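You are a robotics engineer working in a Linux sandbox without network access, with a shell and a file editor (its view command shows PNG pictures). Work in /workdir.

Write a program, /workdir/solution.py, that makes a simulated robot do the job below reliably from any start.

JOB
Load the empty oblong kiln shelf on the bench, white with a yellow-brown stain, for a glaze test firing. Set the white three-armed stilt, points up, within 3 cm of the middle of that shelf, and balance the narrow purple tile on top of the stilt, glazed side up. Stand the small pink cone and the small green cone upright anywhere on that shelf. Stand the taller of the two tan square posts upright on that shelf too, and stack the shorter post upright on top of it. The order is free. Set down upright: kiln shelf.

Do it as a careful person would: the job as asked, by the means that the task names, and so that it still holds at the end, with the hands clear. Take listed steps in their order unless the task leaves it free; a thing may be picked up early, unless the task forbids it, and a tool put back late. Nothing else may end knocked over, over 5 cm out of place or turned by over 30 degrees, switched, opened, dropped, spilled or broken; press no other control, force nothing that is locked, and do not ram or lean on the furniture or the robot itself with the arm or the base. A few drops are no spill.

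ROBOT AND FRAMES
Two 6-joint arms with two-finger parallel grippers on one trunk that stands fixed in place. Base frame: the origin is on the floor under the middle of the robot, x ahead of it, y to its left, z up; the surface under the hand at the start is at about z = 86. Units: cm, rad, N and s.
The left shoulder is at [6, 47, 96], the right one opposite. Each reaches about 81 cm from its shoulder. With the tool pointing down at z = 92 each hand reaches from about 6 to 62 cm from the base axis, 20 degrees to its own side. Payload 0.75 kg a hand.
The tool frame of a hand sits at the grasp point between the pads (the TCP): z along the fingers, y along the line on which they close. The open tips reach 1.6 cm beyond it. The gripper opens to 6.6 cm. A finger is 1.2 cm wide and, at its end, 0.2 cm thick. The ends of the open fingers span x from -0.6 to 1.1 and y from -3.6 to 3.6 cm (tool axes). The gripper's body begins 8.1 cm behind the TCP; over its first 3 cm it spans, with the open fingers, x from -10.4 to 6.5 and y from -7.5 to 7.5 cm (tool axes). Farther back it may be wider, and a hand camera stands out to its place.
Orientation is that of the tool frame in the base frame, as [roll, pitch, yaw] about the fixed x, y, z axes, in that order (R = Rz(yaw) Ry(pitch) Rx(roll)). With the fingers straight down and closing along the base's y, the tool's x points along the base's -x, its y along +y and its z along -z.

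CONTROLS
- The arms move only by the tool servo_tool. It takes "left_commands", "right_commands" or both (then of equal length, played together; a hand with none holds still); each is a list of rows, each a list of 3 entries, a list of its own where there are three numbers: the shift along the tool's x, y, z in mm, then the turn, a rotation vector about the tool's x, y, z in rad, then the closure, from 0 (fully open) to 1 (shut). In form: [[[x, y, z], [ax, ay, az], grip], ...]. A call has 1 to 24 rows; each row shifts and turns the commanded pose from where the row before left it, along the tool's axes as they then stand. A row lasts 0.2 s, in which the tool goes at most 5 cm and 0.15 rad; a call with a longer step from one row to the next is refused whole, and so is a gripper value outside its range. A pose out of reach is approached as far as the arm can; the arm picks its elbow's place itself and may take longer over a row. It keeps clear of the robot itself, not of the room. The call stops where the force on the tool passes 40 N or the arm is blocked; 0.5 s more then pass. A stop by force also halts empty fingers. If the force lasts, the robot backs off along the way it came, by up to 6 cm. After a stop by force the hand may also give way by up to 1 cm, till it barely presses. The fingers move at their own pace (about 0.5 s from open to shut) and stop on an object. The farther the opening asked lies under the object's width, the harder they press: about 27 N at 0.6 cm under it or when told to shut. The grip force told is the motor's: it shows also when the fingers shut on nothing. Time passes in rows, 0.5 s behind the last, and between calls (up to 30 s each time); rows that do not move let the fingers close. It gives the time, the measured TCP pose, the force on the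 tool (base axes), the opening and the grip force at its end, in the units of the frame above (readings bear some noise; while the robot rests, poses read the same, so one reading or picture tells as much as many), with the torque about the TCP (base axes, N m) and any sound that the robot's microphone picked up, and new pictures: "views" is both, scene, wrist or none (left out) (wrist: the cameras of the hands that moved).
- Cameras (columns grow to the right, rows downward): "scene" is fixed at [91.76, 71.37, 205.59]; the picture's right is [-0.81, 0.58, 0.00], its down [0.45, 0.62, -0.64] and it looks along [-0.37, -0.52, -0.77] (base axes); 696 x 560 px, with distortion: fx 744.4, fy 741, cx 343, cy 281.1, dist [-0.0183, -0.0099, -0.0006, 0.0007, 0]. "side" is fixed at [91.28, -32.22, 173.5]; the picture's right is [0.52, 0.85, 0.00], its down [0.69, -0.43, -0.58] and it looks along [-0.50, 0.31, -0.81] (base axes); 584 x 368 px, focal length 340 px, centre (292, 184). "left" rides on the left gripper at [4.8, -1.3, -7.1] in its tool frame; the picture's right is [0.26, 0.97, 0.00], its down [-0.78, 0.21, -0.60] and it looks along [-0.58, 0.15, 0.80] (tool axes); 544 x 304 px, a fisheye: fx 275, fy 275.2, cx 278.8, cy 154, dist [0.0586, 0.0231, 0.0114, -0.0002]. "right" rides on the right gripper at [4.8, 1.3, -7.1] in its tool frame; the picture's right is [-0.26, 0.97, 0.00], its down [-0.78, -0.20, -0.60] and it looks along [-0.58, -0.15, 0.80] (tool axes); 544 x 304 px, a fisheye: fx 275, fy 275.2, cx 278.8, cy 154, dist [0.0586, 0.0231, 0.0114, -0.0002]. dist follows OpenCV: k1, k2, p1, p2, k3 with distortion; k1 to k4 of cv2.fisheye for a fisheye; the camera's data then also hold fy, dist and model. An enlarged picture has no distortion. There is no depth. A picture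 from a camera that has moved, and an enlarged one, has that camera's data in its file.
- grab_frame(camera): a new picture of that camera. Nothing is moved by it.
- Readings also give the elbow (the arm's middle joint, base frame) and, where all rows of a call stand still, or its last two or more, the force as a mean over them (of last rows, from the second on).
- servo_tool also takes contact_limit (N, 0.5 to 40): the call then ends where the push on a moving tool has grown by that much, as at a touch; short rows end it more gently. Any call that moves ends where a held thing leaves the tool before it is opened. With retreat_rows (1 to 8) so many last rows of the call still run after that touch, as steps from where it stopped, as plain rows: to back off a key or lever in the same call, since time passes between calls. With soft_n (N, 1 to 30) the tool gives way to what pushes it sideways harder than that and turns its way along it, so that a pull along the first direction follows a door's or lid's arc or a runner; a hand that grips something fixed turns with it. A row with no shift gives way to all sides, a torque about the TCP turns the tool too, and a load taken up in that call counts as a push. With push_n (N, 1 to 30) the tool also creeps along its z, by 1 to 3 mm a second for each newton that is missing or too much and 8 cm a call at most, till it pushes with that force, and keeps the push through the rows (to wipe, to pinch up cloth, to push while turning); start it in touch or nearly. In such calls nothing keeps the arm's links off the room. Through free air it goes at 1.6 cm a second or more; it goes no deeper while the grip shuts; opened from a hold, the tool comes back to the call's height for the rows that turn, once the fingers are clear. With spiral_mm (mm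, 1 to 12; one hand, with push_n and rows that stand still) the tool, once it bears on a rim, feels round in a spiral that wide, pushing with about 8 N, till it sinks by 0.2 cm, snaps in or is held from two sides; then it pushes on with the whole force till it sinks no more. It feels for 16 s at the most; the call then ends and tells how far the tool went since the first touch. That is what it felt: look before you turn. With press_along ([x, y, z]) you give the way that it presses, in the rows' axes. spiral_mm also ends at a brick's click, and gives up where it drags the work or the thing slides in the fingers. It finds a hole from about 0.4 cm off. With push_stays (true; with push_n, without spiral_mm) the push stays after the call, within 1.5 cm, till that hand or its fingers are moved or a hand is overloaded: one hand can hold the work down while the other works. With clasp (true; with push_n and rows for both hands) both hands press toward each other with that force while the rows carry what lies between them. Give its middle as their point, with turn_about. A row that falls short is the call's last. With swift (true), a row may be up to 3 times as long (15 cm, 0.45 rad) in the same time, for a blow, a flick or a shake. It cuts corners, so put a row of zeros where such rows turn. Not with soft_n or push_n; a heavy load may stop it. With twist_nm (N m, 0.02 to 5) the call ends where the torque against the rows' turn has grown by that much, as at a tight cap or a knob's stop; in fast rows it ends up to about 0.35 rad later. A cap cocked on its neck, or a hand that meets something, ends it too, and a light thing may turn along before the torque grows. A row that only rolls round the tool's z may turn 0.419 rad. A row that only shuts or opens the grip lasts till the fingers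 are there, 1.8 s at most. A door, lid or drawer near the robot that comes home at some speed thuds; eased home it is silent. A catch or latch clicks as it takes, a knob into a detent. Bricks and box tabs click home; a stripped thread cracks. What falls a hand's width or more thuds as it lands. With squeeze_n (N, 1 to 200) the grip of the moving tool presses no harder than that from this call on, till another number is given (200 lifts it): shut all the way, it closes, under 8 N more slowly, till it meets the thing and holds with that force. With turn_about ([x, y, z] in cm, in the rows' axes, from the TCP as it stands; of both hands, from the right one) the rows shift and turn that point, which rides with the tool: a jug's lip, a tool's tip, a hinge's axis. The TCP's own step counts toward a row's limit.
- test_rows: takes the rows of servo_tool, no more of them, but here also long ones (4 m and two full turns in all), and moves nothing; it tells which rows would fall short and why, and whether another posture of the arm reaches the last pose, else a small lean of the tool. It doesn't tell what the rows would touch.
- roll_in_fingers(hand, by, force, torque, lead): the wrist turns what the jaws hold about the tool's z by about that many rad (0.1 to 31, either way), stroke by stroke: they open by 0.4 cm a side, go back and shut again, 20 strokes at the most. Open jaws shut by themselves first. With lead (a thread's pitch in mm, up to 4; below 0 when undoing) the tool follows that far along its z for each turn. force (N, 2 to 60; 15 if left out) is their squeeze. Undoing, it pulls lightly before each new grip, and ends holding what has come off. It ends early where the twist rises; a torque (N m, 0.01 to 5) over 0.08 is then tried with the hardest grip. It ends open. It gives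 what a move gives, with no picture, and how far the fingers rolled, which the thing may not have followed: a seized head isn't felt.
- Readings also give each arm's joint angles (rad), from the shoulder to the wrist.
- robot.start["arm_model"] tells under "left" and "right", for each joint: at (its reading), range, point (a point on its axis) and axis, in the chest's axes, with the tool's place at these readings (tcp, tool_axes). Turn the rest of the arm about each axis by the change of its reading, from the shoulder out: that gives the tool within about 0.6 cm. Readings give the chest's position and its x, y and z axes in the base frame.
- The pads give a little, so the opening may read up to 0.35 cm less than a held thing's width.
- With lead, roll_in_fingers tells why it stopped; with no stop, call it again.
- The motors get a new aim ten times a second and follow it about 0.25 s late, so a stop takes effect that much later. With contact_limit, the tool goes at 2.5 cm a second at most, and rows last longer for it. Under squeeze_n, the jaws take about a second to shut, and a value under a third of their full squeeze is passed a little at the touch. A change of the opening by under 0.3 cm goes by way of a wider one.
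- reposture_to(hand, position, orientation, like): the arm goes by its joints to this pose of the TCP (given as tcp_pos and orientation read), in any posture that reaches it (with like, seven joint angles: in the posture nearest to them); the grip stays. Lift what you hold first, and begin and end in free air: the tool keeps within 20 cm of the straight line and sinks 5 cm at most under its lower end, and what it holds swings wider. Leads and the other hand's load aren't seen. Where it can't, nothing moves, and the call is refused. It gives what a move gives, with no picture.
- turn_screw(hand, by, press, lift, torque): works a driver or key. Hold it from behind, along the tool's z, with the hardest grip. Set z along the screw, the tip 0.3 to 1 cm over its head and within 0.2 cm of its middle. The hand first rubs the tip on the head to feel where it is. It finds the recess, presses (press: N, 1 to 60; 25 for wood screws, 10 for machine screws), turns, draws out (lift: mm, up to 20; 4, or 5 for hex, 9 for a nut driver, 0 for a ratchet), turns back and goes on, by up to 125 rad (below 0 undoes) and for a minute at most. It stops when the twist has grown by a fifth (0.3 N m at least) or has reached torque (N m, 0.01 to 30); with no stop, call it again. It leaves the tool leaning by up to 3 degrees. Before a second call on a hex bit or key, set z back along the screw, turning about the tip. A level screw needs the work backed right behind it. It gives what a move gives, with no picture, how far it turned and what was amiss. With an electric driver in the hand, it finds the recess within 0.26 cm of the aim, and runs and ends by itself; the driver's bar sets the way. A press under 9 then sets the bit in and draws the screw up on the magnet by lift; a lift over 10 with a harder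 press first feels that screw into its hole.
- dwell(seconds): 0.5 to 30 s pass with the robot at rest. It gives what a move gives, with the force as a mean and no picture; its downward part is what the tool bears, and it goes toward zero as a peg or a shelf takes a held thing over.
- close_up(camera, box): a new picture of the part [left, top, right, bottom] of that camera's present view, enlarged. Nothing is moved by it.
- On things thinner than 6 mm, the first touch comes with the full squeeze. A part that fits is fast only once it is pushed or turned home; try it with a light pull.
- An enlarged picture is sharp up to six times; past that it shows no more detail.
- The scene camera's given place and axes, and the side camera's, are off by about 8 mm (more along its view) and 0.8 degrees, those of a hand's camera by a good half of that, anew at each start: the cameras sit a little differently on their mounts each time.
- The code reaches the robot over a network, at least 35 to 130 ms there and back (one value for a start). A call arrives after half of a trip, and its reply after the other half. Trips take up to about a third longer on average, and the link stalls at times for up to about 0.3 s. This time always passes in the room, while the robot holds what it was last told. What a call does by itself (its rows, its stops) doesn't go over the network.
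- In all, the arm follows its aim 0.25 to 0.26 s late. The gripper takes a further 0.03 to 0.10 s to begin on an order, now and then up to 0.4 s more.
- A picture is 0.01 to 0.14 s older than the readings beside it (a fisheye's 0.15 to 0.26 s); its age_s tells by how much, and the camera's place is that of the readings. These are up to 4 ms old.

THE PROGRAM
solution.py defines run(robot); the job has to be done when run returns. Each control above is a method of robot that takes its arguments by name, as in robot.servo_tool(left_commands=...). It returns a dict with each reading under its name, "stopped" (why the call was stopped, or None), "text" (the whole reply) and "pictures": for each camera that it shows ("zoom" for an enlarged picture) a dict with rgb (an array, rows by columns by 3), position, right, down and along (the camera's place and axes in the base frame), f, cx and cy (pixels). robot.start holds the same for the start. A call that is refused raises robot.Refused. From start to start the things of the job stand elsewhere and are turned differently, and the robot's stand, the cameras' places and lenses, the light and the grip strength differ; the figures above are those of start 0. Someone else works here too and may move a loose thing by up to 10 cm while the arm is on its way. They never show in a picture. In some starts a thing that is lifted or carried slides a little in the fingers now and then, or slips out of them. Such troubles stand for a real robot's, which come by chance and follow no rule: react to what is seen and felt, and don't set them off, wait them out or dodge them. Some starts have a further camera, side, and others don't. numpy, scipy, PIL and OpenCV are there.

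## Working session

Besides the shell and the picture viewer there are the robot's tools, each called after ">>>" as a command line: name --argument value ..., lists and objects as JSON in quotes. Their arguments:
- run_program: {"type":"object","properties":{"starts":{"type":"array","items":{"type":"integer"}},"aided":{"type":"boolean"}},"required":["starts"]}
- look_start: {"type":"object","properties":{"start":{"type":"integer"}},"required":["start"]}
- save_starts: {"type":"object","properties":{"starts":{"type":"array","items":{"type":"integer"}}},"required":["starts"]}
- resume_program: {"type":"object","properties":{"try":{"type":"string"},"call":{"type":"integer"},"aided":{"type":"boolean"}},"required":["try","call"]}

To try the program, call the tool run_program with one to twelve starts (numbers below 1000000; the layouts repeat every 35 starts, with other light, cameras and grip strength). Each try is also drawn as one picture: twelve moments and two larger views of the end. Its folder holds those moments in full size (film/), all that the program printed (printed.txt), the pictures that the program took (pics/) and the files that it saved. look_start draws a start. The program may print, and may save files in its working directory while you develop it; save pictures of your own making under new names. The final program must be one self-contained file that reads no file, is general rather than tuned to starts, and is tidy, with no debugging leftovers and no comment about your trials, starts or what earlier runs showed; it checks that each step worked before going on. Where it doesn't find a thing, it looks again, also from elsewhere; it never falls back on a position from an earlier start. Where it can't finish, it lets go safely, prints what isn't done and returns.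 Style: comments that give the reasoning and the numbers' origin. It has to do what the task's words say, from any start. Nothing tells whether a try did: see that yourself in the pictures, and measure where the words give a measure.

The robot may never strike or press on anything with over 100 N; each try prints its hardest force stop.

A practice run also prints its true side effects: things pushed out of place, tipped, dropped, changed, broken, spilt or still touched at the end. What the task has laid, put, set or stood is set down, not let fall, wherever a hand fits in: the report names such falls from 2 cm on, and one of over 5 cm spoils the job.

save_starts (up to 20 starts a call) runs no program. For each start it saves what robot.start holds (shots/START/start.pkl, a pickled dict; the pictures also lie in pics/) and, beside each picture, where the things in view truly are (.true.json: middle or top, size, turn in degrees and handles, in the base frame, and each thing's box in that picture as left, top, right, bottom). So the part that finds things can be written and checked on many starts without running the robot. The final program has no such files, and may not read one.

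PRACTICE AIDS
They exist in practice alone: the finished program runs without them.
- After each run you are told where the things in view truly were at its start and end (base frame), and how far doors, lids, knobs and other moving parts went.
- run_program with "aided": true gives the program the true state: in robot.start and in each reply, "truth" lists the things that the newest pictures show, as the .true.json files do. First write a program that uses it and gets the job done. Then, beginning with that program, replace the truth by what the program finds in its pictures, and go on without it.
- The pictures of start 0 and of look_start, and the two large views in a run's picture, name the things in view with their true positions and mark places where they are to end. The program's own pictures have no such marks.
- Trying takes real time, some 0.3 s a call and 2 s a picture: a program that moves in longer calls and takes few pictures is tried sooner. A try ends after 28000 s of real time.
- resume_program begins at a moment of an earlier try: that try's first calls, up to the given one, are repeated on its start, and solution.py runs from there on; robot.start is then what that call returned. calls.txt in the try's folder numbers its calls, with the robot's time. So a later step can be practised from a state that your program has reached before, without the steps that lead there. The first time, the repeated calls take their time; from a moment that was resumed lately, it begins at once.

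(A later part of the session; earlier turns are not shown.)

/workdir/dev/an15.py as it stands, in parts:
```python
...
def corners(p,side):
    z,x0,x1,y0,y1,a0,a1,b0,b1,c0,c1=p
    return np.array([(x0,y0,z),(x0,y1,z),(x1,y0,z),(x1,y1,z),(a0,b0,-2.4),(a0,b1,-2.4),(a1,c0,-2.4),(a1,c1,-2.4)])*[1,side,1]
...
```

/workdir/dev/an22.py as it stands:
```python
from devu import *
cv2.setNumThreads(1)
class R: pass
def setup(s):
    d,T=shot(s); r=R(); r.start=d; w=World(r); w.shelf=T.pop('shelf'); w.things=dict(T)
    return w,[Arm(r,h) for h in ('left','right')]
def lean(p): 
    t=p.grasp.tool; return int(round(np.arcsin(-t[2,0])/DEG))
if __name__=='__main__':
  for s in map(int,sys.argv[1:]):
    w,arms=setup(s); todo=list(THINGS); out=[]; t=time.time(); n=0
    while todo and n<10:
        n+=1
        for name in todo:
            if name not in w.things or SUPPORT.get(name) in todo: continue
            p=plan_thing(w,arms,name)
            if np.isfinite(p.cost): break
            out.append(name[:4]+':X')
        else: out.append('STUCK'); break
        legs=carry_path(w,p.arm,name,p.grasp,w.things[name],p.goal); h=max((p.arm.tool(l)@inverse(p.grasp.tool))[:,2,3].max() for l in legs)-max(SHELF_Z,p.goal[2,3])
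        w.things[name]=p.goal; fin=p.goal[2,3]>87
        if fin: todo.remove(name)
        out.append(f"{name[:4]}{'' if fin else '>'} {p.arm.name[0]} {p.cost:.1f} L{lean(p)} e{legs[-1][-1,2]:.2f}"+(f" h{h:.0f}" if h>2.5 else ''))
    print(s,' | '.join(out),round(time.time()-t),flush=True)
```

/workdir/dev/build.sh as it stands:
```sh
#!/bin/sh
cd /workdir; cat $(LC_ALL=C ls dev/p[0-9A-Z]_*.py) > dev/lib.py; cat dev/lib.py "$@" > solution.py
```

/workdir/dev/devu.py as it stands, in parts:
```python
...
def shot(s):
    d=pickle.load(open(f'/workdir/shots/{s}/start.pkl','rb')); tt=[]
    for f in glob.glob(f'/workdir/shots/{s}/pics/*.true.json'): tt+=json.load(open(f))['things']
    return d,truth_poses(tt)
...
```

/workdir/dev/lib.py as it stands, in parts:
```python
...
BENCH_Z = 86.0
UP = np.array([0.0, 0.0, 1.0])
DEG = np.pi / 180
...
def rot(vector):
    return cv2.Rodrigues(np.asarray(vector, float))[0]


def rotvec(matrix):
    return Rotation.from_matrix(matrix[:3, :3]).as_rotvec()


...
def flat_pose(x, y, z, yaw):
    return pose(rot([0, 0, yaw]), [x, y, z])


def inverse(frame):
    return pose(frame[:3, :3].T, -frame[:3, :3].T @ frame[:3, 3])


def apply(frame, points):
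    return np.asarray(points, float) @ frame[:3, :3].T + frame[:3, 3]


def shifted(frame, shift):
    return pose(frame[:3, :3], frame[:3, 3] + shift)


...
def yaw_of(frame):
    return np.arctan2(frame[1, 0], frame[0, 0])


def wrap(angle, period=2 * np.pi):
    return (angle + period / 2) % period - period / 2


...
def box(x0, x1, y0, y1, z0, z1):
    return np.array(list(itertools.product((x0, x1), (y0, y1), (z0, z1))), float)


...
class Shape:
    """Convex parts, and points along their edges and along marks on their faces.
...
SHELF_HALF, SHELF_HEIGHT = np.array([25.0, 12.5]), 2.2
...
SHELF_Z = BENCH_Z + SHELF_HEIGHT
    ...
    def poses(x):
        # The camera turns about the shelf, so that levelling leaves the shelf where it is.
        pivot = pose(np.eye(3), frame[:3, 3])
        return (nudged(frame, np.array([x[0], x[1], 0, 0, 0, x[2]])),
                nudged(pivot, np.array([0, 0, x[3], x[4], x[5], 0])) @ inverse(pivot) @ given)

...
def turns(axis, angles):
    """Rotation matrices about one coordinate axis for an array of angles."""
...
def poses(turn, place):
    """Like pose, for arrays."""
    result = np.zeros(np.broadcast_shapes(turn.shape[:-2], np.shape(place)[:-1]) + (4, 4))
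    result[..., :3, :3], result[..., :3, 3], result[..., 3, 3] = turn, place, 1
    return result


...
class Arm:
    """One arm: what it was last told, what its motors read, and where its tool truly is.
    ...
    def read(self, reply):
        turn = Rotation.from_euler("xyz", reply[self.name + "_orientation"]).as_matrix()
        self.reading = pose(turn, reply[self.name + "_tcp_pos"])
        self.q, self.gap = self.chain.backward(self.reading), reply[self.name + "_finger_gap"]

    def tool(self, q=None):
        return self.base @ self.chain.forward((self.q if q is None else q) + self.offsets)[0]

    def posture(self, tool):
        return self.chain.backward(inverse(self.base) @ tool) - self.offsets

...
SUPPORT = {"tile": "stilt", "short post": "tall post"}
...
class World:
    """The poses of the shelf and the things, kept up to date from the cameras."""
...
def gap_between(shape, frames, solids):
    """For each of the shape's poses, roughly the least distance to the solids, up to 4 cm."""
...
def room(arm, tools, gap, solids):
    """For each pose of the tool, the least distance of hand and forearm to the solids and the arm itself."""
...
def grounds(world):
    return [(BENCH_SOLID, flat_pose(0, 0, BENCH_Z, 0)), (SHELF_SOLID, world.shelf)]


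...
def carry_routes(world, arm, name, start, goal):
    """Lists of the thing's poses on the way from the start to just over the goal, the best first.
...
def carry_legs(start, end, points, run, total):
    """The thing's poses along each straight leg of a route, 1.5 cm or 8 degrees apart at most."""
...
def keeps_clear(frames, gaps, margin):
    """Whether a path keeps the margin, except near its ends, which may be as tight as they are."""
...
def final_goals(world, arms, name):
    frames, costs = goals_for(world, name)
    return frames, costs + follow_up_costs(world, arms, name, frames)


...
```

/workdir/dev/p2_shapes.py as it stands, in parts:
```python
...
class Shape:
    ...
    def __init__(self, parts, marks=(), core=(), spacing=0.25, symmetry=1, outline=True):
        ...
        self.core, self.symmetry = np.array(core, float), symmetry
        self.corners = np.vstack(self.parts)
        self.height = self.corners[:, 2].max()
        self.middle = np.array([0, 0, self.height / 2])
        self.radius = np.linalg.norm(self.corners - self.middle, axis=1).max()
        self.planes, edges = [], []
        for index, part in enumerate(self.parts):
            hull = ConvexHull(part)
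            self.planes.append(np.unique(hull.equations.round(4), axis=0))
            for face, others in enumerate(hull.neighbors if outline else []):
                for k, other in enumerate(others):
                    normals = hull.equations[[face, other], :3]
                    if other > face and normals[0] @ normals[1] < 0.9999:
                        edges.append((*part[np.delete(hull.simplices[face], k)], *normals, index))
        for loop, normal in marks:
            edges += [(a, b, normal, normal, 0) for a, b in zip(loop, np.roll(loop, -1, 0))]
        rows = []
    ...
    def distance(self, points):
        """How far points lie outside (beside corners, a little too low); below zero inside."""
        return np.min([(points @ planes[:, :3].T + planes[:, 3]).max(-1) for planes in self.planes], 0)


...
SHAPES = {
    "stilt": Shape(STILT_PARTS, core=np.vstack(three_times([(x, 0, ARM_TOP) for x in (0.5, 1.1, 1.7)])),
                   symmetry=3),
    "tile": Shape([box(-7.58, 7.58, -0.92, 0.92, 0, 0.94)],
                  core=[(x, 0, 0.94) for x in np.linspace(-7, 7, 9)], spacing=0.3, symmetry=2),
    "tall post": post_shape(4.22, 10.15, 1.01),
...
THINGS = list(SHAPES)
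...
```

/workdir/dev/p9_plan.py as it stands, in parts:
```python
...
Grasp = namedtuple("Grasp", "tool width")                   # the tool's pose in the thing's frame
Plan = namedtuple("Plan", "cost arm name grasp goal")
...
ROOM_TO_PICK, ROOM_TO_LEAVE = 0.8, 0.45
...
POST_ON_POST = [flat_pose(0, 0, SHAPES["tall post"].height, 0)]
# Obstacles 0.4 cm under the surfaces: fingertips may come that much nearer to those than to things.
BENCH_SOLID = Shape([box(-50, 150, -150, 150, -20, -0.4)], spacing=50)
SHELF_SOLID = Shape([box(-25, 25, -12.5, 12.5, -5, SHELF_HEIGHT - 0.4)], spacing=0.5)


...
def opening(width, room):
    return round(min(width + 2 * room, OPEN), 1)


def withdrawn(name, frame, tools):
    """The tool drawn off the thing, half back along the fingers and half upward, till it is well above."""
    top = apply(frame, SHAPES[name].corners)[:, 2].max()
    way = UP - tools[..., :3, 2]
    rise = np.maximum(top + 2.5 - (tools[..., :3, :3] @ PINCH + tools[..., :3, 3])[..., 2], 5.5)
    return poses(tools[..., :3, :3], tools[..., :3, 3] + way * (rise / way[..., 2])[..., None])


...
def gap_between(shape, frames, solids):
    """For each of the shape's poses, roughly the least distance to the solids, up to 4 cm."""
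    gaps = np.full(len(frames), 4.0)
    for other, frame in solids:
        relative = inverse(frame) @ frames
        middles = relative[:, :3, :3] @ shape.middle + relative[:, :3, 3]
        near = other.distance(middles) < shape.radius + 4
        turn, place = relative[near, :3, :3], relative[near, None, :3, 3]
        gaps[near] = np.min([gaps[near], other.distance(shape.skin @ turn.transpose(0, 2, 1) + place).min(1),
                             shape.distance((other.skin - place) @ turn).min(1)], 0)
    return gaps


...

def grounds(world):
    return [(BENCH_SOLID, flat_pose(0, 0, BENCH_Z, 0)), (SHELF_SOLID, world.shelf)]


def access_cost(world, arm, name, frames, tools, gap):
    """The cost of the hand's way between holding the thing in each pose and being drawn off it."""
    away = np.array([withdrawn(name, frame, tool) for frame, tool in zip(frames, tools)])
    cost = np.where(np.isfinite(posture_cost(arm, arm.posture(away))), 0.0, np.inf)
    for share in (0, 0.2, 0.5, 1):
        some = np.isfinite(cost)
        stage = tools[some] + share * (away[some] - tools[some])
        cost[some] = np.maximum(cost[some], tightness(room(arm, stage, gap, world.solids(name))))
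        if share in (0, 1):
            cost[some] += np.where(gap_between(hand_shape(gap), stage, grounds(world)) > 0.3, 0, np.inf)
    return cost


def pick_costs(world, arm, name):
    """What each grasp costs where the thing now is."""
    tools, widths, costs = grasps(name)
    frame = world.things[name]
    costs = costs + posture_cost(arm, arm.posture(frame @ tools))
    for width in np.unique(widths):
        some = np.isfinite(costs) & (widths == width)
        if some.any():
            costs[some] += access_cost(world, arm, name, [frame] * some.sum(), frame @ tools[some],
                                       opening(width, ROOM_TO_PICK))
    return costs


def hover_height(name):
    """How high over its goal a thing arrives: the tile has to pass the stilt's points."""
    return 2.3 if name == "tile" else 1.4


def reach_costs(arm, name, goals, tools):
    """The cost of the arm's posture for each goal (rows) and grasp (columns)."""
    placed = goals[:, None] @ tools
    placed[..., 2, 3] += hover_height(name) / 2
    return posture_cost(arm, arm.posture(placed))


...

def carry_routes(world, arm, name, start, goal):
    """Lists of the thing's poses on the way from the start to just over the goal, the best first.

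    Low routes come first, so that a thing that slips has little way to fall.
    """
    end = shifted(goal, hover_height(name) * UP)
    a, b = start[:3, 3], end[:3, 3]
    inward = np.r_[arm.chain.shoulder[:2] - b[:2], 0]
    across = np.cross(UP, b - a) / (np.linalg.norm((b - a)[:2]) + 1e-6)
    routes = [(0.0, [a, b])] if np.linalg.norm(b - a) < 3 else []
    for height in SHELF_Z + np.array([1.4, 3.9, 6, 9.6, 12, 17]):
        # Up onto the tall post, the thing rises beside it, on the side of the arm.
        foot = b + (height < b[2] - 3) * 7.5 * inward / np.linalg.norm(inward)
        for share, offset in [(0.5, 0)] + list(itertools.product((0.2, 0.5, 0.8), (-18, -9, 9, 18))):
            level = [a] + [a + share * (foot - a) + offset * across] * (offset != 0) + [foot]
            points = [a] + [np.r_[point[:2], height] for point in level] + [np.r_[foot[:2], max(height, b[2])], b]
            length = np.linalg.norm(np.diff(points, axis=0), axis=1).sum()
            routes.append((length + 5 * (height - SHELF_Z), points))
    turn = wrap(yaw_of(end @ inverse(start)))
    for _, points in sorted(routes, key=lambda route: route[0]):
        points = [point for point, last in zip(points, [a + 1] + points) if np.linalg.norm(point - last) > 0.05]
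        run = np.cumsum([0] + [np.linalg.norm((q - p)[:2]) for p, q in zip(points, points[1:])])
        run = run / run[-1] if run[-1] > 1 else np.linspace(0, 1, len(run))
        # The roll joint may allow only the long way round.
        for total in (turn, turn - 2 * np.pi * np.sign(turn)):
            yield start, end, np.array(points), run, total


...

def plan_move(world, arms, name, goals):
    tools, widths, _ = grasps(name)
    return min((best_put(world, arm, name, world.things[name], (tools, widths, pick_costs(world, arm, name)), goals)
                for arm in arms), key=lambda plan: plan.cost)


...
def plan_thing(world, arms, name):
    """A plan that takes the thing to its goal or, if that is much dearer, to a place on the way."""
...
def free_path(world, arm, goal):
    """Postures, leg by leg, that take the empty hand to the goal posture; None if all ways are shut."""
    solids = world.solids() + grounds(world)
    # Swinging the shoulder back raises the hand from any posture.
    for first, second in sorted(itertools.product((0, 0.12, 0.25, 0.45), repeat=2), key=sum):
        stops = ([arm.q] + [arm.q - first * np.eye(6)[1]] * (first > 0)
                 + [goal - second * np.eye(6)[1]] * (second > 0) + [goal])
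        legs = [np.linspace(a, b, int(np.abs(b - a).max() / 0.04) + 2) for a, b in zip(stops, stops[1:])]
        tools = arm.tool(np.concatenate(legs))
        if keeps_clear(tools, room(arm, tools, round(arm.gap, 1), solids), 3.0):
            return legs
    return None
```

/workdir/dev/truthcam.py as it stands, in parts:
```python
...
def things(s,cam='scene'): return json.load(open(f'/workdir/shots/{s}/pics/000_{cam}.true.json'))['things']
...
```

```bash
cd /workdir && python - <<'EOF'
import re
p='dev/p2_shapes.py'; s=open(p).read()
s=s.replace('''        return np.min([(points @ planes[:, :3].T + planes[:, 3]).max(-1) for planes in self.planes], 0)
''','''        columns = np.ones((4, points.size // 3), np.float32)
        columns[:3] = points.reshape(-1, 3).T
        return np.min([(planes @ columns).max(0) for planes in self.planes], 0).reshape(points.shape[:-1])
''')
s=s.replace("self.planes.append(np.unique(hull.equations.round(4), axis=0))","self.planes.append(np.unique(hull.equations.round(4), axis=0).astype(np.float32))")
open(p,'w').write(s)
p='dev/p9_plan.py'; s=open(p).read()
s=s.replace('''        relative = inverse(frame) @ frames
        middles = relative[:, :3, :3] @ shape.middle + relative[:, :3, 3]
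        near = other.distance(middles) < shape.radius + 4
        turn, place = relative[near, :3, :3], relative[near, None, :3, 3]
        gaps[near] = np.min([gaps[near], other.distance(shape.skin @ turn.transpose(0, 2, 1) + place).min(1),
                             shape.distance((other.skin - place) @ turn).min(1)], 0)
''','''        relative = inverse(frame) @ frames
        turn, place = relative[:, :3, :3], relative[:, None, :3, 3]
        near = shape.distance((other.middle - place) @ turn)[:, 0] < other.radius + gaps
        if near.any():
            turn, place = turn[near], place[near]
            gaps[near] = np.min([gaps[near], other.distance(shape.skin @ turn.transpose(0, 2, 1) + place).min(1),
                                 shape.distance((other.skin - place) @ turn).min(1)], 0)
''')
open(p,'w').write(s)
EOF
dev/build.sh; cat > dev/an23.py <<'EOF'
from an22 import *
import cProfile,pstats
w,arms=setup(int(sys.argv[1]))
for n in THINGS: print(n,w.things[n][:3,3],len(SHAPES[n].skin))
print(len(SHELF_SOLID.skin),len(BENCH_SOLID.skin))
pr=cProfile.Profile(); pr.enable()
for n in ('stilt','tall post','pink cone'):
    t=time.time(); p=plan_thing(w,arms,n); print(n,p.cost,p.goal is not None and p.goal[:3,3],time.time()-t)
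pr.disable(); pstats.Stats(pr).sort_stats('cumtime').print_stats(14)
for a in arms:
    c=pick_costs(w,a,'stilt'); print(a.name,c.reshape(-1,11))
EOF
cd dev; OMP_NUM_THREADS=1 timeout 200 python an23.py 0
```

```text
stilt [26.74 17.57 86.  ] 80
tile [33.8 -0.8 86. ] 72
tall post [34.7 14.9 86. ] 120
short post [38.9 39.4 86. ] 72
pink cone [ 24.5 -21.2  86. ] 61
green cone [ 29.4 -21.8  86. ] 61
212 6
stilt 6.977865221880286 [27.2 32.  86. ] 5.004452466964722
tall post 3.3503227294502755 [49.79 25.89 88.2 ] 2.1458420753479004
pink cone 6.415175217285901 [63.69 28.31 88.2 ] 29.65342354774475
         5573504 function calls (5565290 primitive calls) in 36.805 seconds

   Ordered by: cumulative time
   List reduced from 269 to 14 due to restriction <14>

   ncalls  tottime  percall  cumtime  percall filename:lineno(function)
        3    0.000    0.000   36.804   12.268 /workdir/dev/lib.py:1524(plan_thing)
        4    0.000    0.000   35.717    8.929 /workdir/dev/lib.py:1493(plan_move)
  8215/10    0.013    0.000   35.695    3.570 {built-in method builtins.min}
       12    0.000    0.000   35.695    2.975 /workdir/dev/lib.py:1495(<genexpr>)
        8    0.009    0.001   35.082    4.385 /workdir/dev/lib.py:1470(best_put)
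       55    0.731    0.013   33.581    0.611 /workdir/dev/lib.py:1443(carry_path)
     8151    3.292    0.000   12.186    0.001 /workdir/dev/lib.py:1431(carry_legs)
      961    0.333    0.000   10.489    0.011 /workdir/dev/lib.py:1293(room)
     2241    4.089    0.002   10.409    0.005 /workdir/dev/lib.py:1279(gap_between)
    40841    2.461    0.000    6.211    0.000 /workdir/dev/lib.py:266(distance)
     9173    0.379    0.000    5.624    0.001 /workdir/dev/lib.py:904(posture)
     9173    2.728    0.000    4.841    0.001 /workdir/dev/lib.py:796(backward)
     8151    1.077    0.000    3.453    0.000 /workdir/dev/lib.py:23(rotvec)
   291363    2.852    0.000    2.852    0.000 {method 'reduce' of 'numpy.ufunc' objects}


left [[2.27 3.2   inf  inf  inf  inf  inf  inf  inf 4.64  inf]
 [ inf  inf  inf  inf  inf  inf  inf  inf  inf  inf  inf]
 [2.47 1.93  inf  inf  inf  inf  inf  inf  inf  inf  inf]
 [ inf  inf  inf  inf  inf  inf  inf  inf  inf  inf  inf]
 [ inf  inf  inf  inf 1.8  1.5  2.38 3.63  inf  inf  inf]
 [4.32 2.49  inf  inf  inf  inf  inf  inf  inf  inf  inf]
 [ inf  inf  inf  inf  inf 1.75 2.61 3.85  inf  inf  inf]
 [4.53 2.73  inf  inf  inf  inf  inf  inf  inf  inf  inf]
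 [ inf 2.77  inf  inf  inf  inf  inf  inf  inf  inf  inf]
 [ inf  inf  inf  inf 2.01 1.27 1.84  inf  inf 4.59  inf]
 [ inf 2.98  inf  inf  inf  inf  inf  inf  inf  inf  inf]
 [ inf  inf  inf 3.02 2.14 1.48 2.05  inf  inf 4.74  inf]]
right [[ inf  inf  inf  inf  inf  inf  inf  inf  inf  inf  inf]
 [ inf  inf  inf  inf  inf  inf 3.65 1.68 1.99 3.19  inf]
 [ inf  inf  inf  inf  inf  inf  inf  inf  inf  inf  inf]
 [ inf  inf  inf  inf  inf  inf 3.31 1.65 2.26 3.52  inf]
 [ inf  inf  inf  inf  inf  inf  inf  inf  inf  inf  inf]
 [ inf  inf  inf  inf  inf  inf  inf  inf  inf  inf  inf]
 [ inf  inf  inf  inf  inf  inf  inf  inf  inf  inf  inf]
 [ inf  inf  inf  inf  inf  inf  inf  inf  inf  inf  inf]
 [ inf  inf  inf  inf  inf  inf  inf  inf  inf  inf  inf]
 [ inf  inf  inf  inf  inf  inf  inf  inf  inf  inf  inf]
 [ inf  inf  inf  inf  inf  inf  inf  inf  inf  inf  inf]
 [ inf  inf  inf  inf  inf  inf  inf  inf  inf  inf  inf]]
```

```bash
cd /workdir && cat > dev/an24.py <<'EOF'
from an22 import *
import lib
w,arms=setup(int(sys.argv[1])); name=sys.argv[2]
def cp(world, arm, name, grasp, start, goal):
    solids = world.solids(name) + grounds(world)
    for k,route in zip(range(2),carry_routes(world, arm, name, start, goal)):
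        legs = carry_legs(*route); frames = np.concatenate(legs); q = arm.posture(frames @ grasp.tool)
        g=gap_between(SHAPES[name], frames, solids); r=room(arm, frames @ grasp.tool, grasp.width, solids)
        print(arm.name,goal[:2,3],'turn %.1f'%route[4],'q0',q[0],'q1',q[-1],'elb %.2f wr %.2f jump %.2f'%(q[:,2].min(),q[:,4].min(),np.abs(np.diff(q,axis=0)).max()),keeps_clear(frames,g,1.3),keeps_clear(frames,r,1.3))
    cp.n+=1
    if cp.n>9: sys.exit()
cp.n=0
lib.carry_path=cp
plan_thing(w,arms,name)
EOF
cd dev; OMP_NUM_THREADS=1 timeout 200 python an24.py 0 'pink cone'; python -c "
from an22 import *
w,a=setup(0); print(a[0].chain.limits,a[0].chain.lengths,a[0].chain.shoulder,a[0].chain.zero)"
```

```text
left [54.81 27.42] turn -0.3 q0 [ 1.26  0.94  0.83  0.25  0.69 -0.38] q1 [ 0.12  0.7   1.15  0.71  1.45 -1.86] elb 0.77 wr 0.65 jump 0.10 True False
left [54.81 27.42] turn 6.0 q0 [ 1.26  0.94  0.83  0.25  0.69 -0.38] q1 [ 0.12  0.7   1.15  0.71  1.45 -1.86] elb 0.20 wr 0.65 jump 6.15 True False
left [54.81 27.42] turn 2.5 q0 [ 1.26  0.94  0.83  0.25  0.69 -0.38] q1 [ 0.65  0.69  1.17 -0.72  1.43  1.86] elb 0.77 wr 0.52 jump 0.12 True False
left [54.81 27.42] turn -3.7 q0 [ 1.26  0.94  0.83  0.25  0.69 -0.38] q1 [ 0.65  0.69  1.17 -0.72  1.43  1.86] elb 0.20 wr 0.69 jump 6.13 True False
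left [53.65 25.24] turn -0.3 q0 [ 1.26  0.94  0.83  0.25  0.69 -0.38] q1 [ 0.16  0.67  1.21  0.72  1.4  -1.85] elb 0.77 wr 0.66 jump 0.10 True False
left [53.65 25.24] turn 6.0 q0 [ 1.26  0.94  0.83  0.25  0.69 -0.38] q1 [ 0.16  0.67  1.21  0.72  1.4  -1.85] elb 0.20 wr 0.66 jump 6.14 True False
left [53.65 25.24] turn 2.5 q0 [ 1.26  0.94  0.83  0.25  0.69 -0.38] q1 [ 0.69  0.71  1.14 -0.71  1.47  1.88] elb 0.77 wr 0.53 jump 0.13 True False
left [53.65 25.24] turn -3.7 q0 [ 1.26  0.94  0.83  0.25  0.69 -0.38] q1 [ 0.69  0.71  1.14 -0.71  1.47  1.88] elb 0.20 wr 0.69 jump 6.13 True False
left [55.97 29.61] turn 2.5 q0 [ 1.26  0.94  0.83  0.25  0.69 -0.38] q1 [ 0.6   0.68  1.19 -0.73  1.39  1.83] elb 0.77 wr 0.51 jump 0.12 True False
left [55.97 29.61] turn -3.7 q0 [ 1.26  0.94  0.83  0.25  0.69 -0.38] q1 [ 0.6   0.68  1.19 -0.73  1.39  1.83] elb 0.20 wr 0.69 jump 6.14 True False
left [58.67 26.77] turn -0.1 q0 [ 1.26  0.94  0.83  0.25  0.69 -0.38] q1 [ 0.12  0.72  1.13  0.75  1.29 -1.67] elb 0.77 wr 0.63 jump 0.09 True False
left [58.67 26.77] turn 6.2 q0 [ 1.26  0.94  0.83  0.25  0.69 -0.38] q1 [ 0.12  0.72  1.13  0.75  1.29 -1.67] elb 0.20 wr 0.66 jump 6.14 True False
left [58.67 26.77] turn 2.3 q0 [ 1.26  0.94  0.83  0.25  0.69 -0.38] q1 [ 0.61  0.69  1.18 -0.75  1.24  1.64] elb 0.77 wr 0.50 jump 0.11 True False
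left [58.67 26.77] turn -4.0 q0 [ 1.26  0.94  0.83  0.25  0.69 -0.38] q1 [ 0.61  0.69  1.18 -0.75  1.24  1.64] elb 0.20 wr 0.69 jump 6.13 True False
left [57.65 30.12] turn -0.1 q0 [ 1.26  0.94  0.83  0.25  0.69 -0.38] q1 [ 0.06  0.67  1.22  0.75  1.3  -1.74] elb 0.77 wr 0.61 jump 0.10 True False
left [57.65 30.12] turn 6.2 q0 [ 1.26  0.94  0.83  0.25  0.69 -0.38] q1 [ 0.06  0.67  1.22  0.75  1.3  -1.74] elb 0.20 wr 0.65 jump 6.15 True False
left [55.32 25.75] turn -0.3 q0 [ 1.26  0.94  0.83  0.25  0.69 -0.38] q1 [ 0.15  0.73  1.1   0.72  1.45 -1.83] elb 0.77 wr 0.66 jump 0.09 True False
left [55.32 25.75] turn 6.0 q0 [ 1.26  0.94  0.83  0.25  0.69 -0.38] q1 [ 0.15  0.73  1.1   0.72  1.45 -1.83] elb 0.20 wr 0.66 jump 6.14 True False
left [56.48 27.94] turn 2.5 q0 [ 1.26  0.94  0.83  0.25  0.69 -0.38] q1 [ 0.62  0.73  1.1  -0.72  1.44  1.81] elb 0.77 wr 0.52 jump 0.12 True False
left [56.48 27.94] turn -3.7 q0 [ 1.26  0.94  0.83  0.25  0.69 -0.38] q1 [ 0.62  0.73  1.1  -0.72  1.44  1.81] elb 0.20 wr 0.69 jump 6.14 True False
[[-3.05  3.05]
 [-1.82  1.22]
 [ 0.03  3.11]
 [-3.05  3.05]
 [-1.83  2.2 ]
 [-3.05  3.05]] [30.58 30.   19.98] [ 6. 47. 96.] [-1.37 -1.57]
```

```bash
cd /workdir && python - <<'EOF'
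p='dev/p9_plan.py'; s=open(p).read()
a=s.index("def carry_routes("); b=s.index("def plan_move(")
new='''def level_routes(start, end):
    """The thing's poses, about 1.5 cm or 8 degrees apart, along the straight way and along bows beside it."""
    a, b = start[:3, 3], end[:3, 3]
    length = np.linalg.norm((b - a)[:2])
    across = np.cross(UP, b - a) / (length + 1e-6)
    turn = wrap(yaw_of(end @ inverse(start)))
    bows = [(0, 0)] + list(itertools.product((-8, 8, -16, 16), (0, -0.7, 0.7))) * int(length > 8)
    # The roll joint may allow only the long way round.
    for total in (turn, turn - 2 * np.pi * np.sign(turn)):
        tilt = rotvec(rot([0, 0, -total]) @ end[:3, :3] @ start[:3, :3].T)
        share = np.linspace(0, 1, int(max(length / 1.3, abs(total) / 0.14)) + 3)
        turned = turns(2, total * share) @ Rotation.from_rotvec(np.outer(share, tilt)).as_matrix() @ start[:3, :3]
        for width, skew in bows:
            aside = width * (np.sin(np.pi * share) + skew / 2 * np.sin(2 * np.pi * share))
            yield poses(turned, a + np.outer(share, b - a) + np.outer(aside, across))


def drivable(arm, q):
    """Whether the arm can go along those postures without stretching more than at their ends."""
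    return (q[:, 2].min() > min(q[[0, -1], 2].min(), 0.8) - 0.04 and q[:, 4].min() > 0.2
            and np.abs(np.diff(q, axis=0)).max() < 0.5
            and ((q > arm.chain.limits[:, 0] + 0.06) & (q < arm.chain.limits[:, 1] - 0.06)).all())


def margins(frames, end_gaps, margin):
    """The room that a path must keep: the margin, or less near its ends, which are as tight as they are."""
    away = np.linalg.norm(frames[:, None, :2, 3] - frames[[0, -1], :2, 3], axis=-1)
    return np.minimum((end_gaps - 0.15 + 0.08 * away).min(1), margin)


def carry_path(world, arm, name, grasp, start, goal):
    """The postures that carry a lifted thing to just over its goal, and what that way costs.

    It keeps as low as all else allows, so that a thing that slips has little way to fall.
    """
    end = shifted(goal, hover_height(name) * UP)
    solids = world.solids(name) + grounds(world, 0)

    def gaps(frames):
        return np.minimum(gap_between(SHAPES[name], frames, solids),
                          room(arm, frames @ grasp.tool, grasp.width, solids))

    end_gaps, best = gaps(np.array([start, end])), (None, np.inf)
    for frames in level_routes(start, end):
        run = np.r_[0, np.cumsum(np.linalg.norm(np.diff(frames[:, :2, 3], axis=0), axis=1))]
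        detour = 0.04 * (run[-1] - np.linalg.norm((end - start)[:2, 3]))
        if detour > best[1] - 0.3 or not drivable(arm, arm.posture(frames @ grasp.tool)):
            continue
        need, blocked = margins(frames, end_gaps, 1.35), np.ones(len(frames), bool)
        for height in BENCH_Z + LIFT + np.array([0, 2.2, 3.3, 5, 6.5, 8.5, 10.5, 12.4, 15, 18, 22]):
            if blocked.any():
                frames[blocked, 2, 3] = height
                blocked[blocked] = gaps(frames[blocked]) < need[blocked]
        # Steps in height become steep ramps, and the ends are joined straight up and down.
        frames[[0, -1], 2, 3] = start[2, 3], end[2, 3]
        frames[:, 2, 3] = (frames[:, 2, 3] - 2 * np.abs(run - run[:, None])).max(1)
        frames = np.concatenate([np.linspace(start, frames[0], 4), frames[1:-1], np.linspace(frames[-1], end, 4)])
        q = arm.posture(frames @ grasp.tool)
        over = (frames[:, 2, 3] - SHELF_Z - LIFT).clip(0)
        cost = detour + 0.012 * over.sum() + 0.15 * max(over.max() - over[[0, -1]].max(), 0)
        if not blocked.any() and cost < best[1] and drivable(arm, q):
            best = (q, cost)
    return best


def best_put(world, arm, name, start, holds, goals):
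    """The cheapest plan to take a lifted thing from the start to one of the goals with one of the holds."""
    (tools, widths, hold_costs), (frames, goal_costs) = holds, goals
    usable = np.isfinite(hold_costs)
    tools, widths, hold_costs = tools[usable], widths[usable], hold_costs[usable]
    way = np.linalg.norm(frames[:, :3, 3] - start[:3, 3], axis=1)
    costs = (goal_costs + 0.03 * way)[:, None] + hold_costs + reach_costs(arm, name, frames, tools)
    order = np.argsort(costs, axis=None)[:min(np.isfinite(costs).sum(), 1500)]
    best, tried = Plan(np.inf, arm, name, None, None), np.zeros(len(tools))
    # Collisions are dear to test, so the choices are tested in batches, the cheapest first.
    for first in range(0, len(order), 150):
        goal, hold = np.unravel_index(order[first:first + 150], costs.shape)
        total = costs[goal, hold]
        if total[0] > best.cost - 0.5:
            break
        for width in np.unique(widths[hold]):
            some = widths[hold] == width
            total[some] += access_cost(world, arm, name, frames[goal[some]], frames[goal[some]] @ tools[hold[some]],
                                       opening(width, ROOM_TO_LEAVE))
        for i in np.argsort(total):
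            # A hold that has been tried twice would do little better with another goal.
            if total[i] < best.cost - 0.5 and tried[hold[i]] < max(2, 8 // len(tools)) and tried.sum() < 12:
                tried[hold[i]] += 1
                grasp = Grasp(tools[hold[i]], widths[hold[i]])
                cost = total[i] + carry_path(world, arm, name, grasp, start, frames[goal[i]])[1]
                if cost < best.cost:
                    best = Plan(cost, arm, name, grasp, frames[goal[i]])
    return best


'''
s=s[:a]+new+s[b:]
s=s.replace('''    return min((best_put(world, arm, name, world.things[name], (tools, widths, pick_costs(world, arm, name)), goals)
                for arm in arms), key=lambda plan: plan.cost)''','''    start = shifted(world.things[name], hover_height(name) * UP)
    return min((best_put(world, arm, name, start, (tools, widths, pick_costs(world, arm, name)), goals)
                for arm in arms), key=lambda plan: plan.cost)''')
s=s.replace('''# Obstacles 0.4 cm under the surfaces: fingertips may come that much nearer to those than to things.
BENCH_SOLID = Shape([box(-50, 150, -150, 150, -20, -0.4)], spacing=50)
SHELF_SOLID = Shape([box(-25, 25, -12.5, 12.5, -5, SHELF_HEIGHT - 0.4)], spacing=0.5)
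''','''BENCH_SOLID = Shape([box(-50, 150, -150, 150, -20, 0)], spacing=50)
SHELF_SOLID = Shape([box(-25, 25, -12.5, 12.5, 0, SHELF_HEIGHT)], spacing=0.6)
# How high things are carried: friction lets the hand stray by up to 1 cm on its way.
LIFT = 1.5
''')
s=s.replace('''def grounds(world):
    return [(BENCH_SOLID, flat_pose(0, 0, BENCH_Z, 0)), (SHELF_SOLID, world.shelf)]
''','''def grounds(world):
    return [(BENCH_SOLID, flat_pose(0, 0, BENCH_Z, 0)), (SHELF_SOLID, world.shelf)]
''').replace("grounds(world, 0)","grounds(world)")
s=s.replace("stage, grounds(world)) > 0.3, 0, np.inf)","stage, grounds(world)) > 0, 0, np.inf)")
s=s.replace("return 2.3 if name == \"tile\" else 1.4","return LIFT + 1.0 * (name == \"tile\")")
s=s.replace('''        if keeps_clear(tools, room(arm, tools, round(arm.gap, 1), solids), 3.0):
''','''        gaps = room(arm, tools, round(arm.gap, 1), solids)
        if (gaps >= margins(tools, gaps[[0, -1]], 3.0)).all():
''')
s=s.replace('''    away = np.array([withdrawn(name, frame, tool) for frame, tool in zip(frames, tools)])
''','''    away = withdrawn(name, frames, tools)
''')
s=s.replace('''def withdrawn(name, frame, tools):''','''def withdrawn(name, frames, tools):''').replace('''    top = apply(frame, SHAPES[name].corners)[:, 2].max()
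''','''    top = (frames[..., 2, :3] @ SHAPES[name].corners.T).max(-1) + frames[..., 2, 3]
''').replace("[frame] * some.sum(), frame @ tools[some],","frame, frame @ tools[some],")
open(p,'w').write(s)
EOF
dev/build.sh
cat > dev/an22.py <<'EOF'
from devu import *
cv2.setNumThreads(1)
class R: pass
def setup(s):
    d,T=shot(s); r=R(); r.start=d; w=World(r); w.shelf=T.pop('shelf'); w.things=dict(T)
    return w,[Arm(r,h) for h in ('left','right')]
def lean(p): 
    t=p.grasp.tool; return int(round(np.arcsin(-t[2,0])/DEG))
ORD={'A':THINGS,'B':['stilt','tile','pink cone','green cone','tall post','short post'],'C':['stilt','tile','tall post','pink cone','green cone','short post']}
if __name__=='__main__':
  for s in map(int,sys.argv[2:]):
    w,arms=setup(s); todo=list(ORD[sys.argv[1]]); out=[]; t=time.time(); n=0; tot=0
    while todo and n<11:
        n+=1
        for name in todo:
            if name not in w.things or SUPPORT.get(name) in todo: continue
            p=plan_thing(w,arms,name)
            if np.isfinite(p.cost): break
            out.append(name[:4]+':X')
        else: out.append('STUCK'); break
        q,c=carry_path(w,p.arm,name,p.grasp,shifted(w.things[name],hover_height(name)*UP),p.goal); h=(p.arm.tool(q)@inverse(p.grasp.tool))[:,2,3].max()-max(SHELF_Z,p.goal[2,3])
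        w.things[name]=p.goal; fin=p.goal[2,3]>87; tot+=p.cost
        if fin: todo.remove(name)
        out.append(f"{name[:4]}{'' if fin else '>'} {p.arm.name[0]} {p.cost:.1f} L{lean(p)} e{q[-1,2]:.2f}"+(f" h{h:.0f}" if h>2.6 else ''))
    print(s,' | '.join(out),'T%.0f %ds'%(tot,time.time()-t),flush=True)
EOF
cd dev; export OMP_NUM_THREADS=1; (timeout 400 python an22.py A 0 1 2 > o1.txt 2>&1 &  timeout 400 python an22.py A 29 15 9 > o2.txt 2>&1; wait); cat o1.txt o2.txt
```

```text
0 stil> l 7.9 L-25 e1.97 h4 | stil l 8.0 L35 e1.16 | tile l 6.9 L41 e1.36 h3 | tall l 3.2 L-12 e1.13 | shor l 6.5 L35 e1.84 | pink r 7.6 L35 e1.18 h8 | gree r 7.8 L41 e1.11 T48 47s
1 stil l 4.7 L0 e0.88 | tile l 5.1 L0 e0.95 h3 | tall l 1.9 L-12 e1.32 | shor l 5.0 L35 e1.57 | pink l 4.2 L46 e1.14 | gree r 8.3 L28 e0.91 h10 T29 42s
2 stil> r 6.2 L0 e1.41 | stil r 7.3 L35 e1.14 | tile:X | tall:X | pink l 7.0 L50 e0.99 | tile:X | tall:X | gree> r 1.8 L-12 e1.74 | tile:X | tall:X | gree r 2.2 L0 e1.07 | tile:X | tall:X | STUCK T25 154s
29 stil:X | tall:X | pink r 5.1 L41 e1.08 | stil:X | tall:X | gree> r 2.0 L-12 e1.36 | stil:X | tall:X | gree l 5.9 L41 e1.15 | stil:X | tall:X | STUCK T13 70s
15 stil> l 11.1 L-25 e1.63 | stil l 12.7 L50 e0.87 | tile> l 5.8 L0 e1.27 | tile> l 5.5 L0 e1.27 | tile> l 5.5 L0 e1.27 | tile> l 5.5 L0 e1.27 | tile> l 5.5 L0 e1.27 | tile> l 5.5 L0 e1.27 | tile> l 5.5 L0 e1.27 | tile> l 5.5 L0 e1.27 | tile> l 5.5 L0 e1.27 T74 35s
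9 stil> r 12.6 L-12 e1.24 | stil> r 12.1 L-12 e1.24 | stil> r 12.1 L-12 e1.24 | stil> r 12.1 L-12 e1.24 | stil> r 12.1 L-12 e1.24 | stil> r 12.1 L-12 e1.24 | stil> r 12.1 L-12 e1.24 | stil> r 12.1 L-12 e1.24 | stil> r 12.1 L-12 e1.24 | stil> r 12.1 L-12 e1.24 | stil> r 12.1 L-12 e1.24 T133 10s
```

```bash
cd /workdir/dev && cat > an25.py <<'EOF'
from an22 import *
# which reach is there for each layout: best elbow at the shelf's middle; pick options
for s in range(35):
    w,arms=setup(s); o=[]
    r=min(np.linalg.norm((w.shelf[:3,3]-a.chain.shoulder)[:2]) for a in arms)
    for n in THINGS:
        o.append(n[:4]+'(%d,%d) '%tuple(w.things[n][:2,3])+'/'.join('%d'%np.isfinite(pick_costs(w,a,n)).sum() for a in arms))
    print(s,'r%.0f'%r,'sh(%d,%d,%d)'%(*w.shelf[:2,3],wrap(yaw_of(w.shelf),np.pi)/DEG),' '.join(o),flush=True)
print(arms[0].chain.shoulder,arms[1].chain.shoulder)
EOF
OMP_NUM_THREADS=1 timeout 400 python an25.py
```

```text
0 r66 sh(61,11,-72) stil(26,17) 27/8 tile(33,0) 86/156 tall(34,14) 20/2 shor(38,39) 25/0 pink(24,-21) 3/14 gree(29,-21) 0/14
1 r58 sh(53,13,-88) stil(28,18) 40/13 tile(27,0) 98/72 tall(32,32) 28/0 shor(37,43) 22/0 pink(28,-15) 3/25 gree(35,-26) 0/20
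2 r67 sh(67,-21,88) stil(28,-5) 39/81 tile(39,-28) 0/66 tall(33,8) 32/11 shor(27,9) 14/5 pink(28,-21) 2/21 gree(32,-39) 0/18
3 r67 sh(58,5,-77) stil(25,5) 35/58 tile(29,-2) 76/195 tall(29,14) 20/5 shor(26,24) 16/0 pink(26,-12) 7/32 gree(36,-32) 0/23
4 r63 sh(57,9,-90) stil(31,9) 77/10 tile(38,1) 18/27 tall(39,22) 32/0 shor(28,39) 20/0 pink(34,1) 18/4 gree(38,-16) 3/31
5 r68 sh(63,10,72) stil(31,9) 55/28 tile(38,2) 53/50 tall(28,20) 31/2 shor(44,46) 27/0 pink(26,-9) 10/28 gree(40,-21) 0/19
6 r74 sh(70,11,72) stil(35,17) 35/8 tile(32,3) 88/0 tall(38,24) 20/0 shor(31,37) 23/0 pink(26,-6) 16/33 gree(42,-24) 0/28
7 r67 sh(64,-14,-72) stil(34,-15) 11/91 tile(42,-22) 0/104 tall(35,7) 28/13 shor(39,16) 19/0 pink(32,-46) 0/15 gree(29,-40) 0/13
8 r62 sh(58,14,-89) stil(34,9) 73/20 tile(30,-3) 43/82 tall(40,26) 31/0 shor(30,35) 21/0 pink(29,-17) 3/26 gree(34,-28) 0/24
9 r75 sh(74,-15,63) stil(36,-12) 0/52 tile(33,-29) 0/68 tall(36,0) 10/16 shor(35,13) 29/3 pink(28,-18) 3/27 gree(29,-43) 0/13
10 r66 sh(63,14,85) stil(29,19) 52/4 tile(34,0) 124/56 tall(41,23) 34/0 shor(31,40) 24/0 pink(24,-6) 4/17 gree(30,-25) 0/24
11 r74 sh(70,-10,-74) stil(39,-2) 30/50 tile(46,-26) 0/91 tall(32,14) 32/2 shor(42,24) 23/0 pink(31,-19) 3/25 gree(45,-45) 0/19
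12 r65 sh(60,-12,85) stil(30,-6) 14/49 tile(28,-16) 0/125 tall(40,-3) 4/7 shor(26,20) 29/0 pink(26,-26) 0/23 gree(35,-23) 0/16
13 r60 sh(62,24,-85) stil(42,22) 66/0 tile(34,11) 127/0 tall(29,34) 28/0 shor(32,42) 9/0 pink(29,0) 21/26 gree(31,-21) 1/22
14 r67 sh(55,1,89) stil(31,20) 63/4 tile(36,2) 80/30 tall(26,32) 27/0 shor(35,34) 9/0 pink(29,-7) 13/17 gree(34,-26) 0/22
15 r75 sh(68,4,-85) stil(25,16) 54/10 tile(30,1) 146/113 tall(47,27) 25/0 shor(30,31) 22/0 pink(32,-11) 4/26 gree(32,-28) 0/19
16 r72 sh(71,-17,-57) stil(38,-11) 0/63 tile(35,-20) 0/76 tall(42,0) 14/9 shor(35,22) 35/0 pink(41,-29) 0/18 gree(37,-42) 0/19
17 r66 sh(65,18,71) stil(38,6) 52/15 tile(40,-9) 36/77 tall(31,18) 21/3 shor(40,34) 18/0 pink(29,-1) 20/21 gree(44,-27) 0/36
18 r62 sh(59,14,77) stil(36,14) 41/8 tile(33,-1) 80/129 tall(31,24) 31/0 shor(33,32) 13/0 pink(29,-11) 14/34 gree(46,-22) 0/33
19 r58 sh(59,25,-87) stil(34,23) 63/0 tile(40,2) 61/43 tall(39,36) 32/0 shor(36,47) 18/0 pink(25,15) 20/4 gree(37,-12) 1/22
20 r66 sh(67,-23,-72) stil(37,-19) 0/55 tile(37,-34) 0/99 tall(27,-9) 14/30 shor(43,12) 19/1 pink(27,-35) 0/16 gree(35,-54) 0/17
21 r63 sh(63,21,74) stil(35,25) 65/0 tile(31,8) 72/28 tall(29,37) 25/0 shor(36,47) 20/0 pink(24,-9) 6/15 gree(46,-17) 0/29
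22 r66 sh(63,13,80) stil(32,-2) 22/60 tile(39,-6) 58/86 tall(28,11) 31/3 shor(37,32) 29/0 pink(28,-9) 7/25 gree(31,-19) 0/19
23 r67 sh(63,-13,86) stil(39,-5) 0/56 tile(35,-14) 1/101 tall(31,3) 23/13 shor(40,19) 31/0 pink(25,-42) 0/18 gree(39,-49) 0/20
24 r65 sh(60,10,-80) stil(28,5) 84/46 tile(34,-8) 14/71 tall(25,22) 21/2 shor(34,40) 24/0 pink(29,-2) 20/15 gree(25,-28) 0/24
25 r63 sh(63,-22,74) stil(32,-6) 38/77 tile(31,-18) 0/145 tall(43,14) 26/2 shor(25,19) 26/0 pink(34,-29) 0/19 gree(25,-39) 0/21
26 r65 sh(57,-6,-77) stil(26,-4) 43/86 tile(36,-12) 22/77 tall(33,9) 30/11 shor(31,26) 29/0 pink(27,-19) 4/24 gree(32,-35) 0/17
27 r66 sh(61,-11,67) stil(31,2) 51/51 tile(31,-15) 33/81 tall(25,13) 35/5 shor(34,27) 30/0 pink(25,-12) 7/27 gree(34,-39) 0/22
28 r63 sh(63,-22,88) stil(26,-6) 42/80 tile(30,-21) 0/95 tall(40,13) 27/0 shor(32,15) 16/3 pink(31,-37) 0/14 gree(44,-46) 0/24
29 r76 sh(70,6,-88) stil(29,22) 68/0 tile(38,0) 60/90 tall(49,23) 31/0 shor(36,39) 23/0 pink(30,-18) 2/20 gree(40,-25) 0/33
30 r60 sh(54,11,-76) stil(27,5) 72/54 tile(32,-5) 56/78 tall(31,22) 35/0 shor(26,33) 19/0 pink(26,-10) 15/29 gree(25,-31) 0/11
31 r68 sh(65,13,65) stil(34,19) 41/5 tile(34,10) 113/20 tall(28,29) 28/0 shor(30,47) 17/0 pink(36,4) 27/9 gree(34,-20) 0/20
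32 r66 sh(64,16,68) stil(32,9) 77/35 tile(32,0) 54/158 tall(31,28) 27/0 shor(30,35) 7/0 pink(25,-7) 6/17 gree(38,-19) 1/33
33 r68 sh(59,4,-89) stil(31,8) 38/26 tile(40,-4) 30/72 tall(41,12) 24/2 shor(38,37) 21/0 pink(30,-2) 15/24 gree(34,-28) 0/23
34 r61 sh(52,7,86) stil(31,7) 57/35 tile(30,-6) 70/69 tall(28,19) 33/2 shor(29,41) 19/0 pink(25,-24) 0/21 gree(35,-24) 0/25
[ 6. 47. 96.] [  6. -47.  96.]
```

```bash
cd /workdir/dev && cat > an24.py <<'EOF'
from an22 import *
import lib
w,arms=setup(int(sys.argv[1])); name=sys.argv[2]
ocp=lib.carry_path; oac=lib.access_cost
def cp(world, arm, name, grasp, start, goal):
    q,c=ocp(world, arm, name, grasp, start, goal)
    print('carry',arm.name,goal[:3,3],'lean',round(np.arcsin(-grasp.tool[2,0])/DEG),'q0',arm.posture(start@grasp.tool),'q1',arm.posture(goal@grasp.tool),c)
    return q,c
def ac(world, arm, name, frames, tools, gap):
    c=oac(world, arm, name, frames, tools, gap); print('access',arm.name,name,len(c),np.isfinite(c).sum(),c.min()); return c
lib.carry_path=cp; lib.access_cost=ac
g=final_goals(w,arms,name); print(len(g[0]),np.sort(g[1])[:5])
print(plan_move(w,arms,name,g).cost)
EOF
OMP_NUM_THREADS=1 timeout 200 python an24.py 29 'tall post'; OMP_NUM_THREADS=1 timeout 200 python an24.py 29 'stilt'
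```

```text
access left short post 30 23 0.0
792 [2.75 2.86 2.86 2.99 3.1 ]
access left tall post 34 31 0.0
access left tall post 150 111 0.2872096790986902
carry left [61.12 27.38 88.2 ] lean 20 q0 [ 0.62  0.59  1.1  -0.33  1.57  1.92] q1 [ 0.35  0.59  1.07 -0.03  1.13  0.1 ] inf
carry left [61.12 27.38 88.2 ] lean 20 q0 [ 0.62  0.59  1.1  -0.33  1.57  1.92] q1 [ 0.32  0.59  1.07  0.08  1.14 -0.23] inf
carry left [62.93 25.69 88.2 ] lean 28 q0 [ 0.67  0.63  1.06 -0.45  1.63  1.96] q1 [ 0.38  0.58  1.14 -0.07  0.94  0.14] inf
carry left [62.87 27.44 88.2 ] lean 28 q0 [ 0.67  0.63  1.06 -0.45  1.63  1.96] q1 [ 0.34  0.55  1.18 -0.05  0.92  0.1 ] inf
carry left [61.12 27.38 88.2 ] lean 35 q0 [ 0.71  0.68  1.02 -0.56  1.69  1.99] q1 [ 0.15  0.65  1.05  0.59  1.23 -1.3 ] inf
carry left [61.12 27.38 88.2 ] lean 41 q0 [ 0.74  0.72  1.   -0.64  1.74  2.01] q1 [ 0.37  0.38  1.55 -0.14  0.5   0.21] inf
carry left [61.12 27.38 88.2 ] lean -25 q0 [ 0.67  0.63  1.07 -0.41  1.61 -1.19] q1 [0.2  0.69 0.92 0.4  1.34 1.97] inf
carry left [61.12 27.38 88.2 ] lean 41 q0 [ 0.74  0.72  1.   -0.64  1.74  2.01] q1 [ 0.12  0.63  1.13  0.72  1.18 -1.41] inf
carry left [61.18 25.63 88.2 ] lean 35 q0 [ 0.71  0.68  1.02 -0.56  1.69  1.99] q1 [ 0.18  0.66  1.03  0.58  1.22 -1.27] inf
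carry left [61.12 27.38 88.2 ] lean -35 q0 [ 0.72  0.69  1.02 -0.55  1.69 -1.14] q1 [0.14 0.64 1.08 0.6  1.22 1.82] inf
carry left [61.12 27.38 88.2 ] lean 46 q0 [ 0.77  0.76  0.97 -0.72  1.78  2.02] q1 [ 0.09  0.62  1.19  0.83  1.15 -1.5 ] inf
carry left [61.18 25.63 88.2 ] lean -25 q0 [ 0.67  0.63  1.07 -0.41  1.61 -1.19] q1 [0.23 0.71 0.88 0.39 1.34 2.01] inf
access left tall post 150 102 0.0
access left tall post 150 87 0.1973600948558134
access left tall post 150 94 0.3597573673023897
access left tall post 150 69 0.37670135498046875
access left tall post 29 14 0.8982076364405015
inf
access left tile 70 60 0.0
access right tile 102 90 0.366973876953125
168 [9.87 9.89 9.9  9.92 9.94]
access left stilt 119 68 0.0
inf
```

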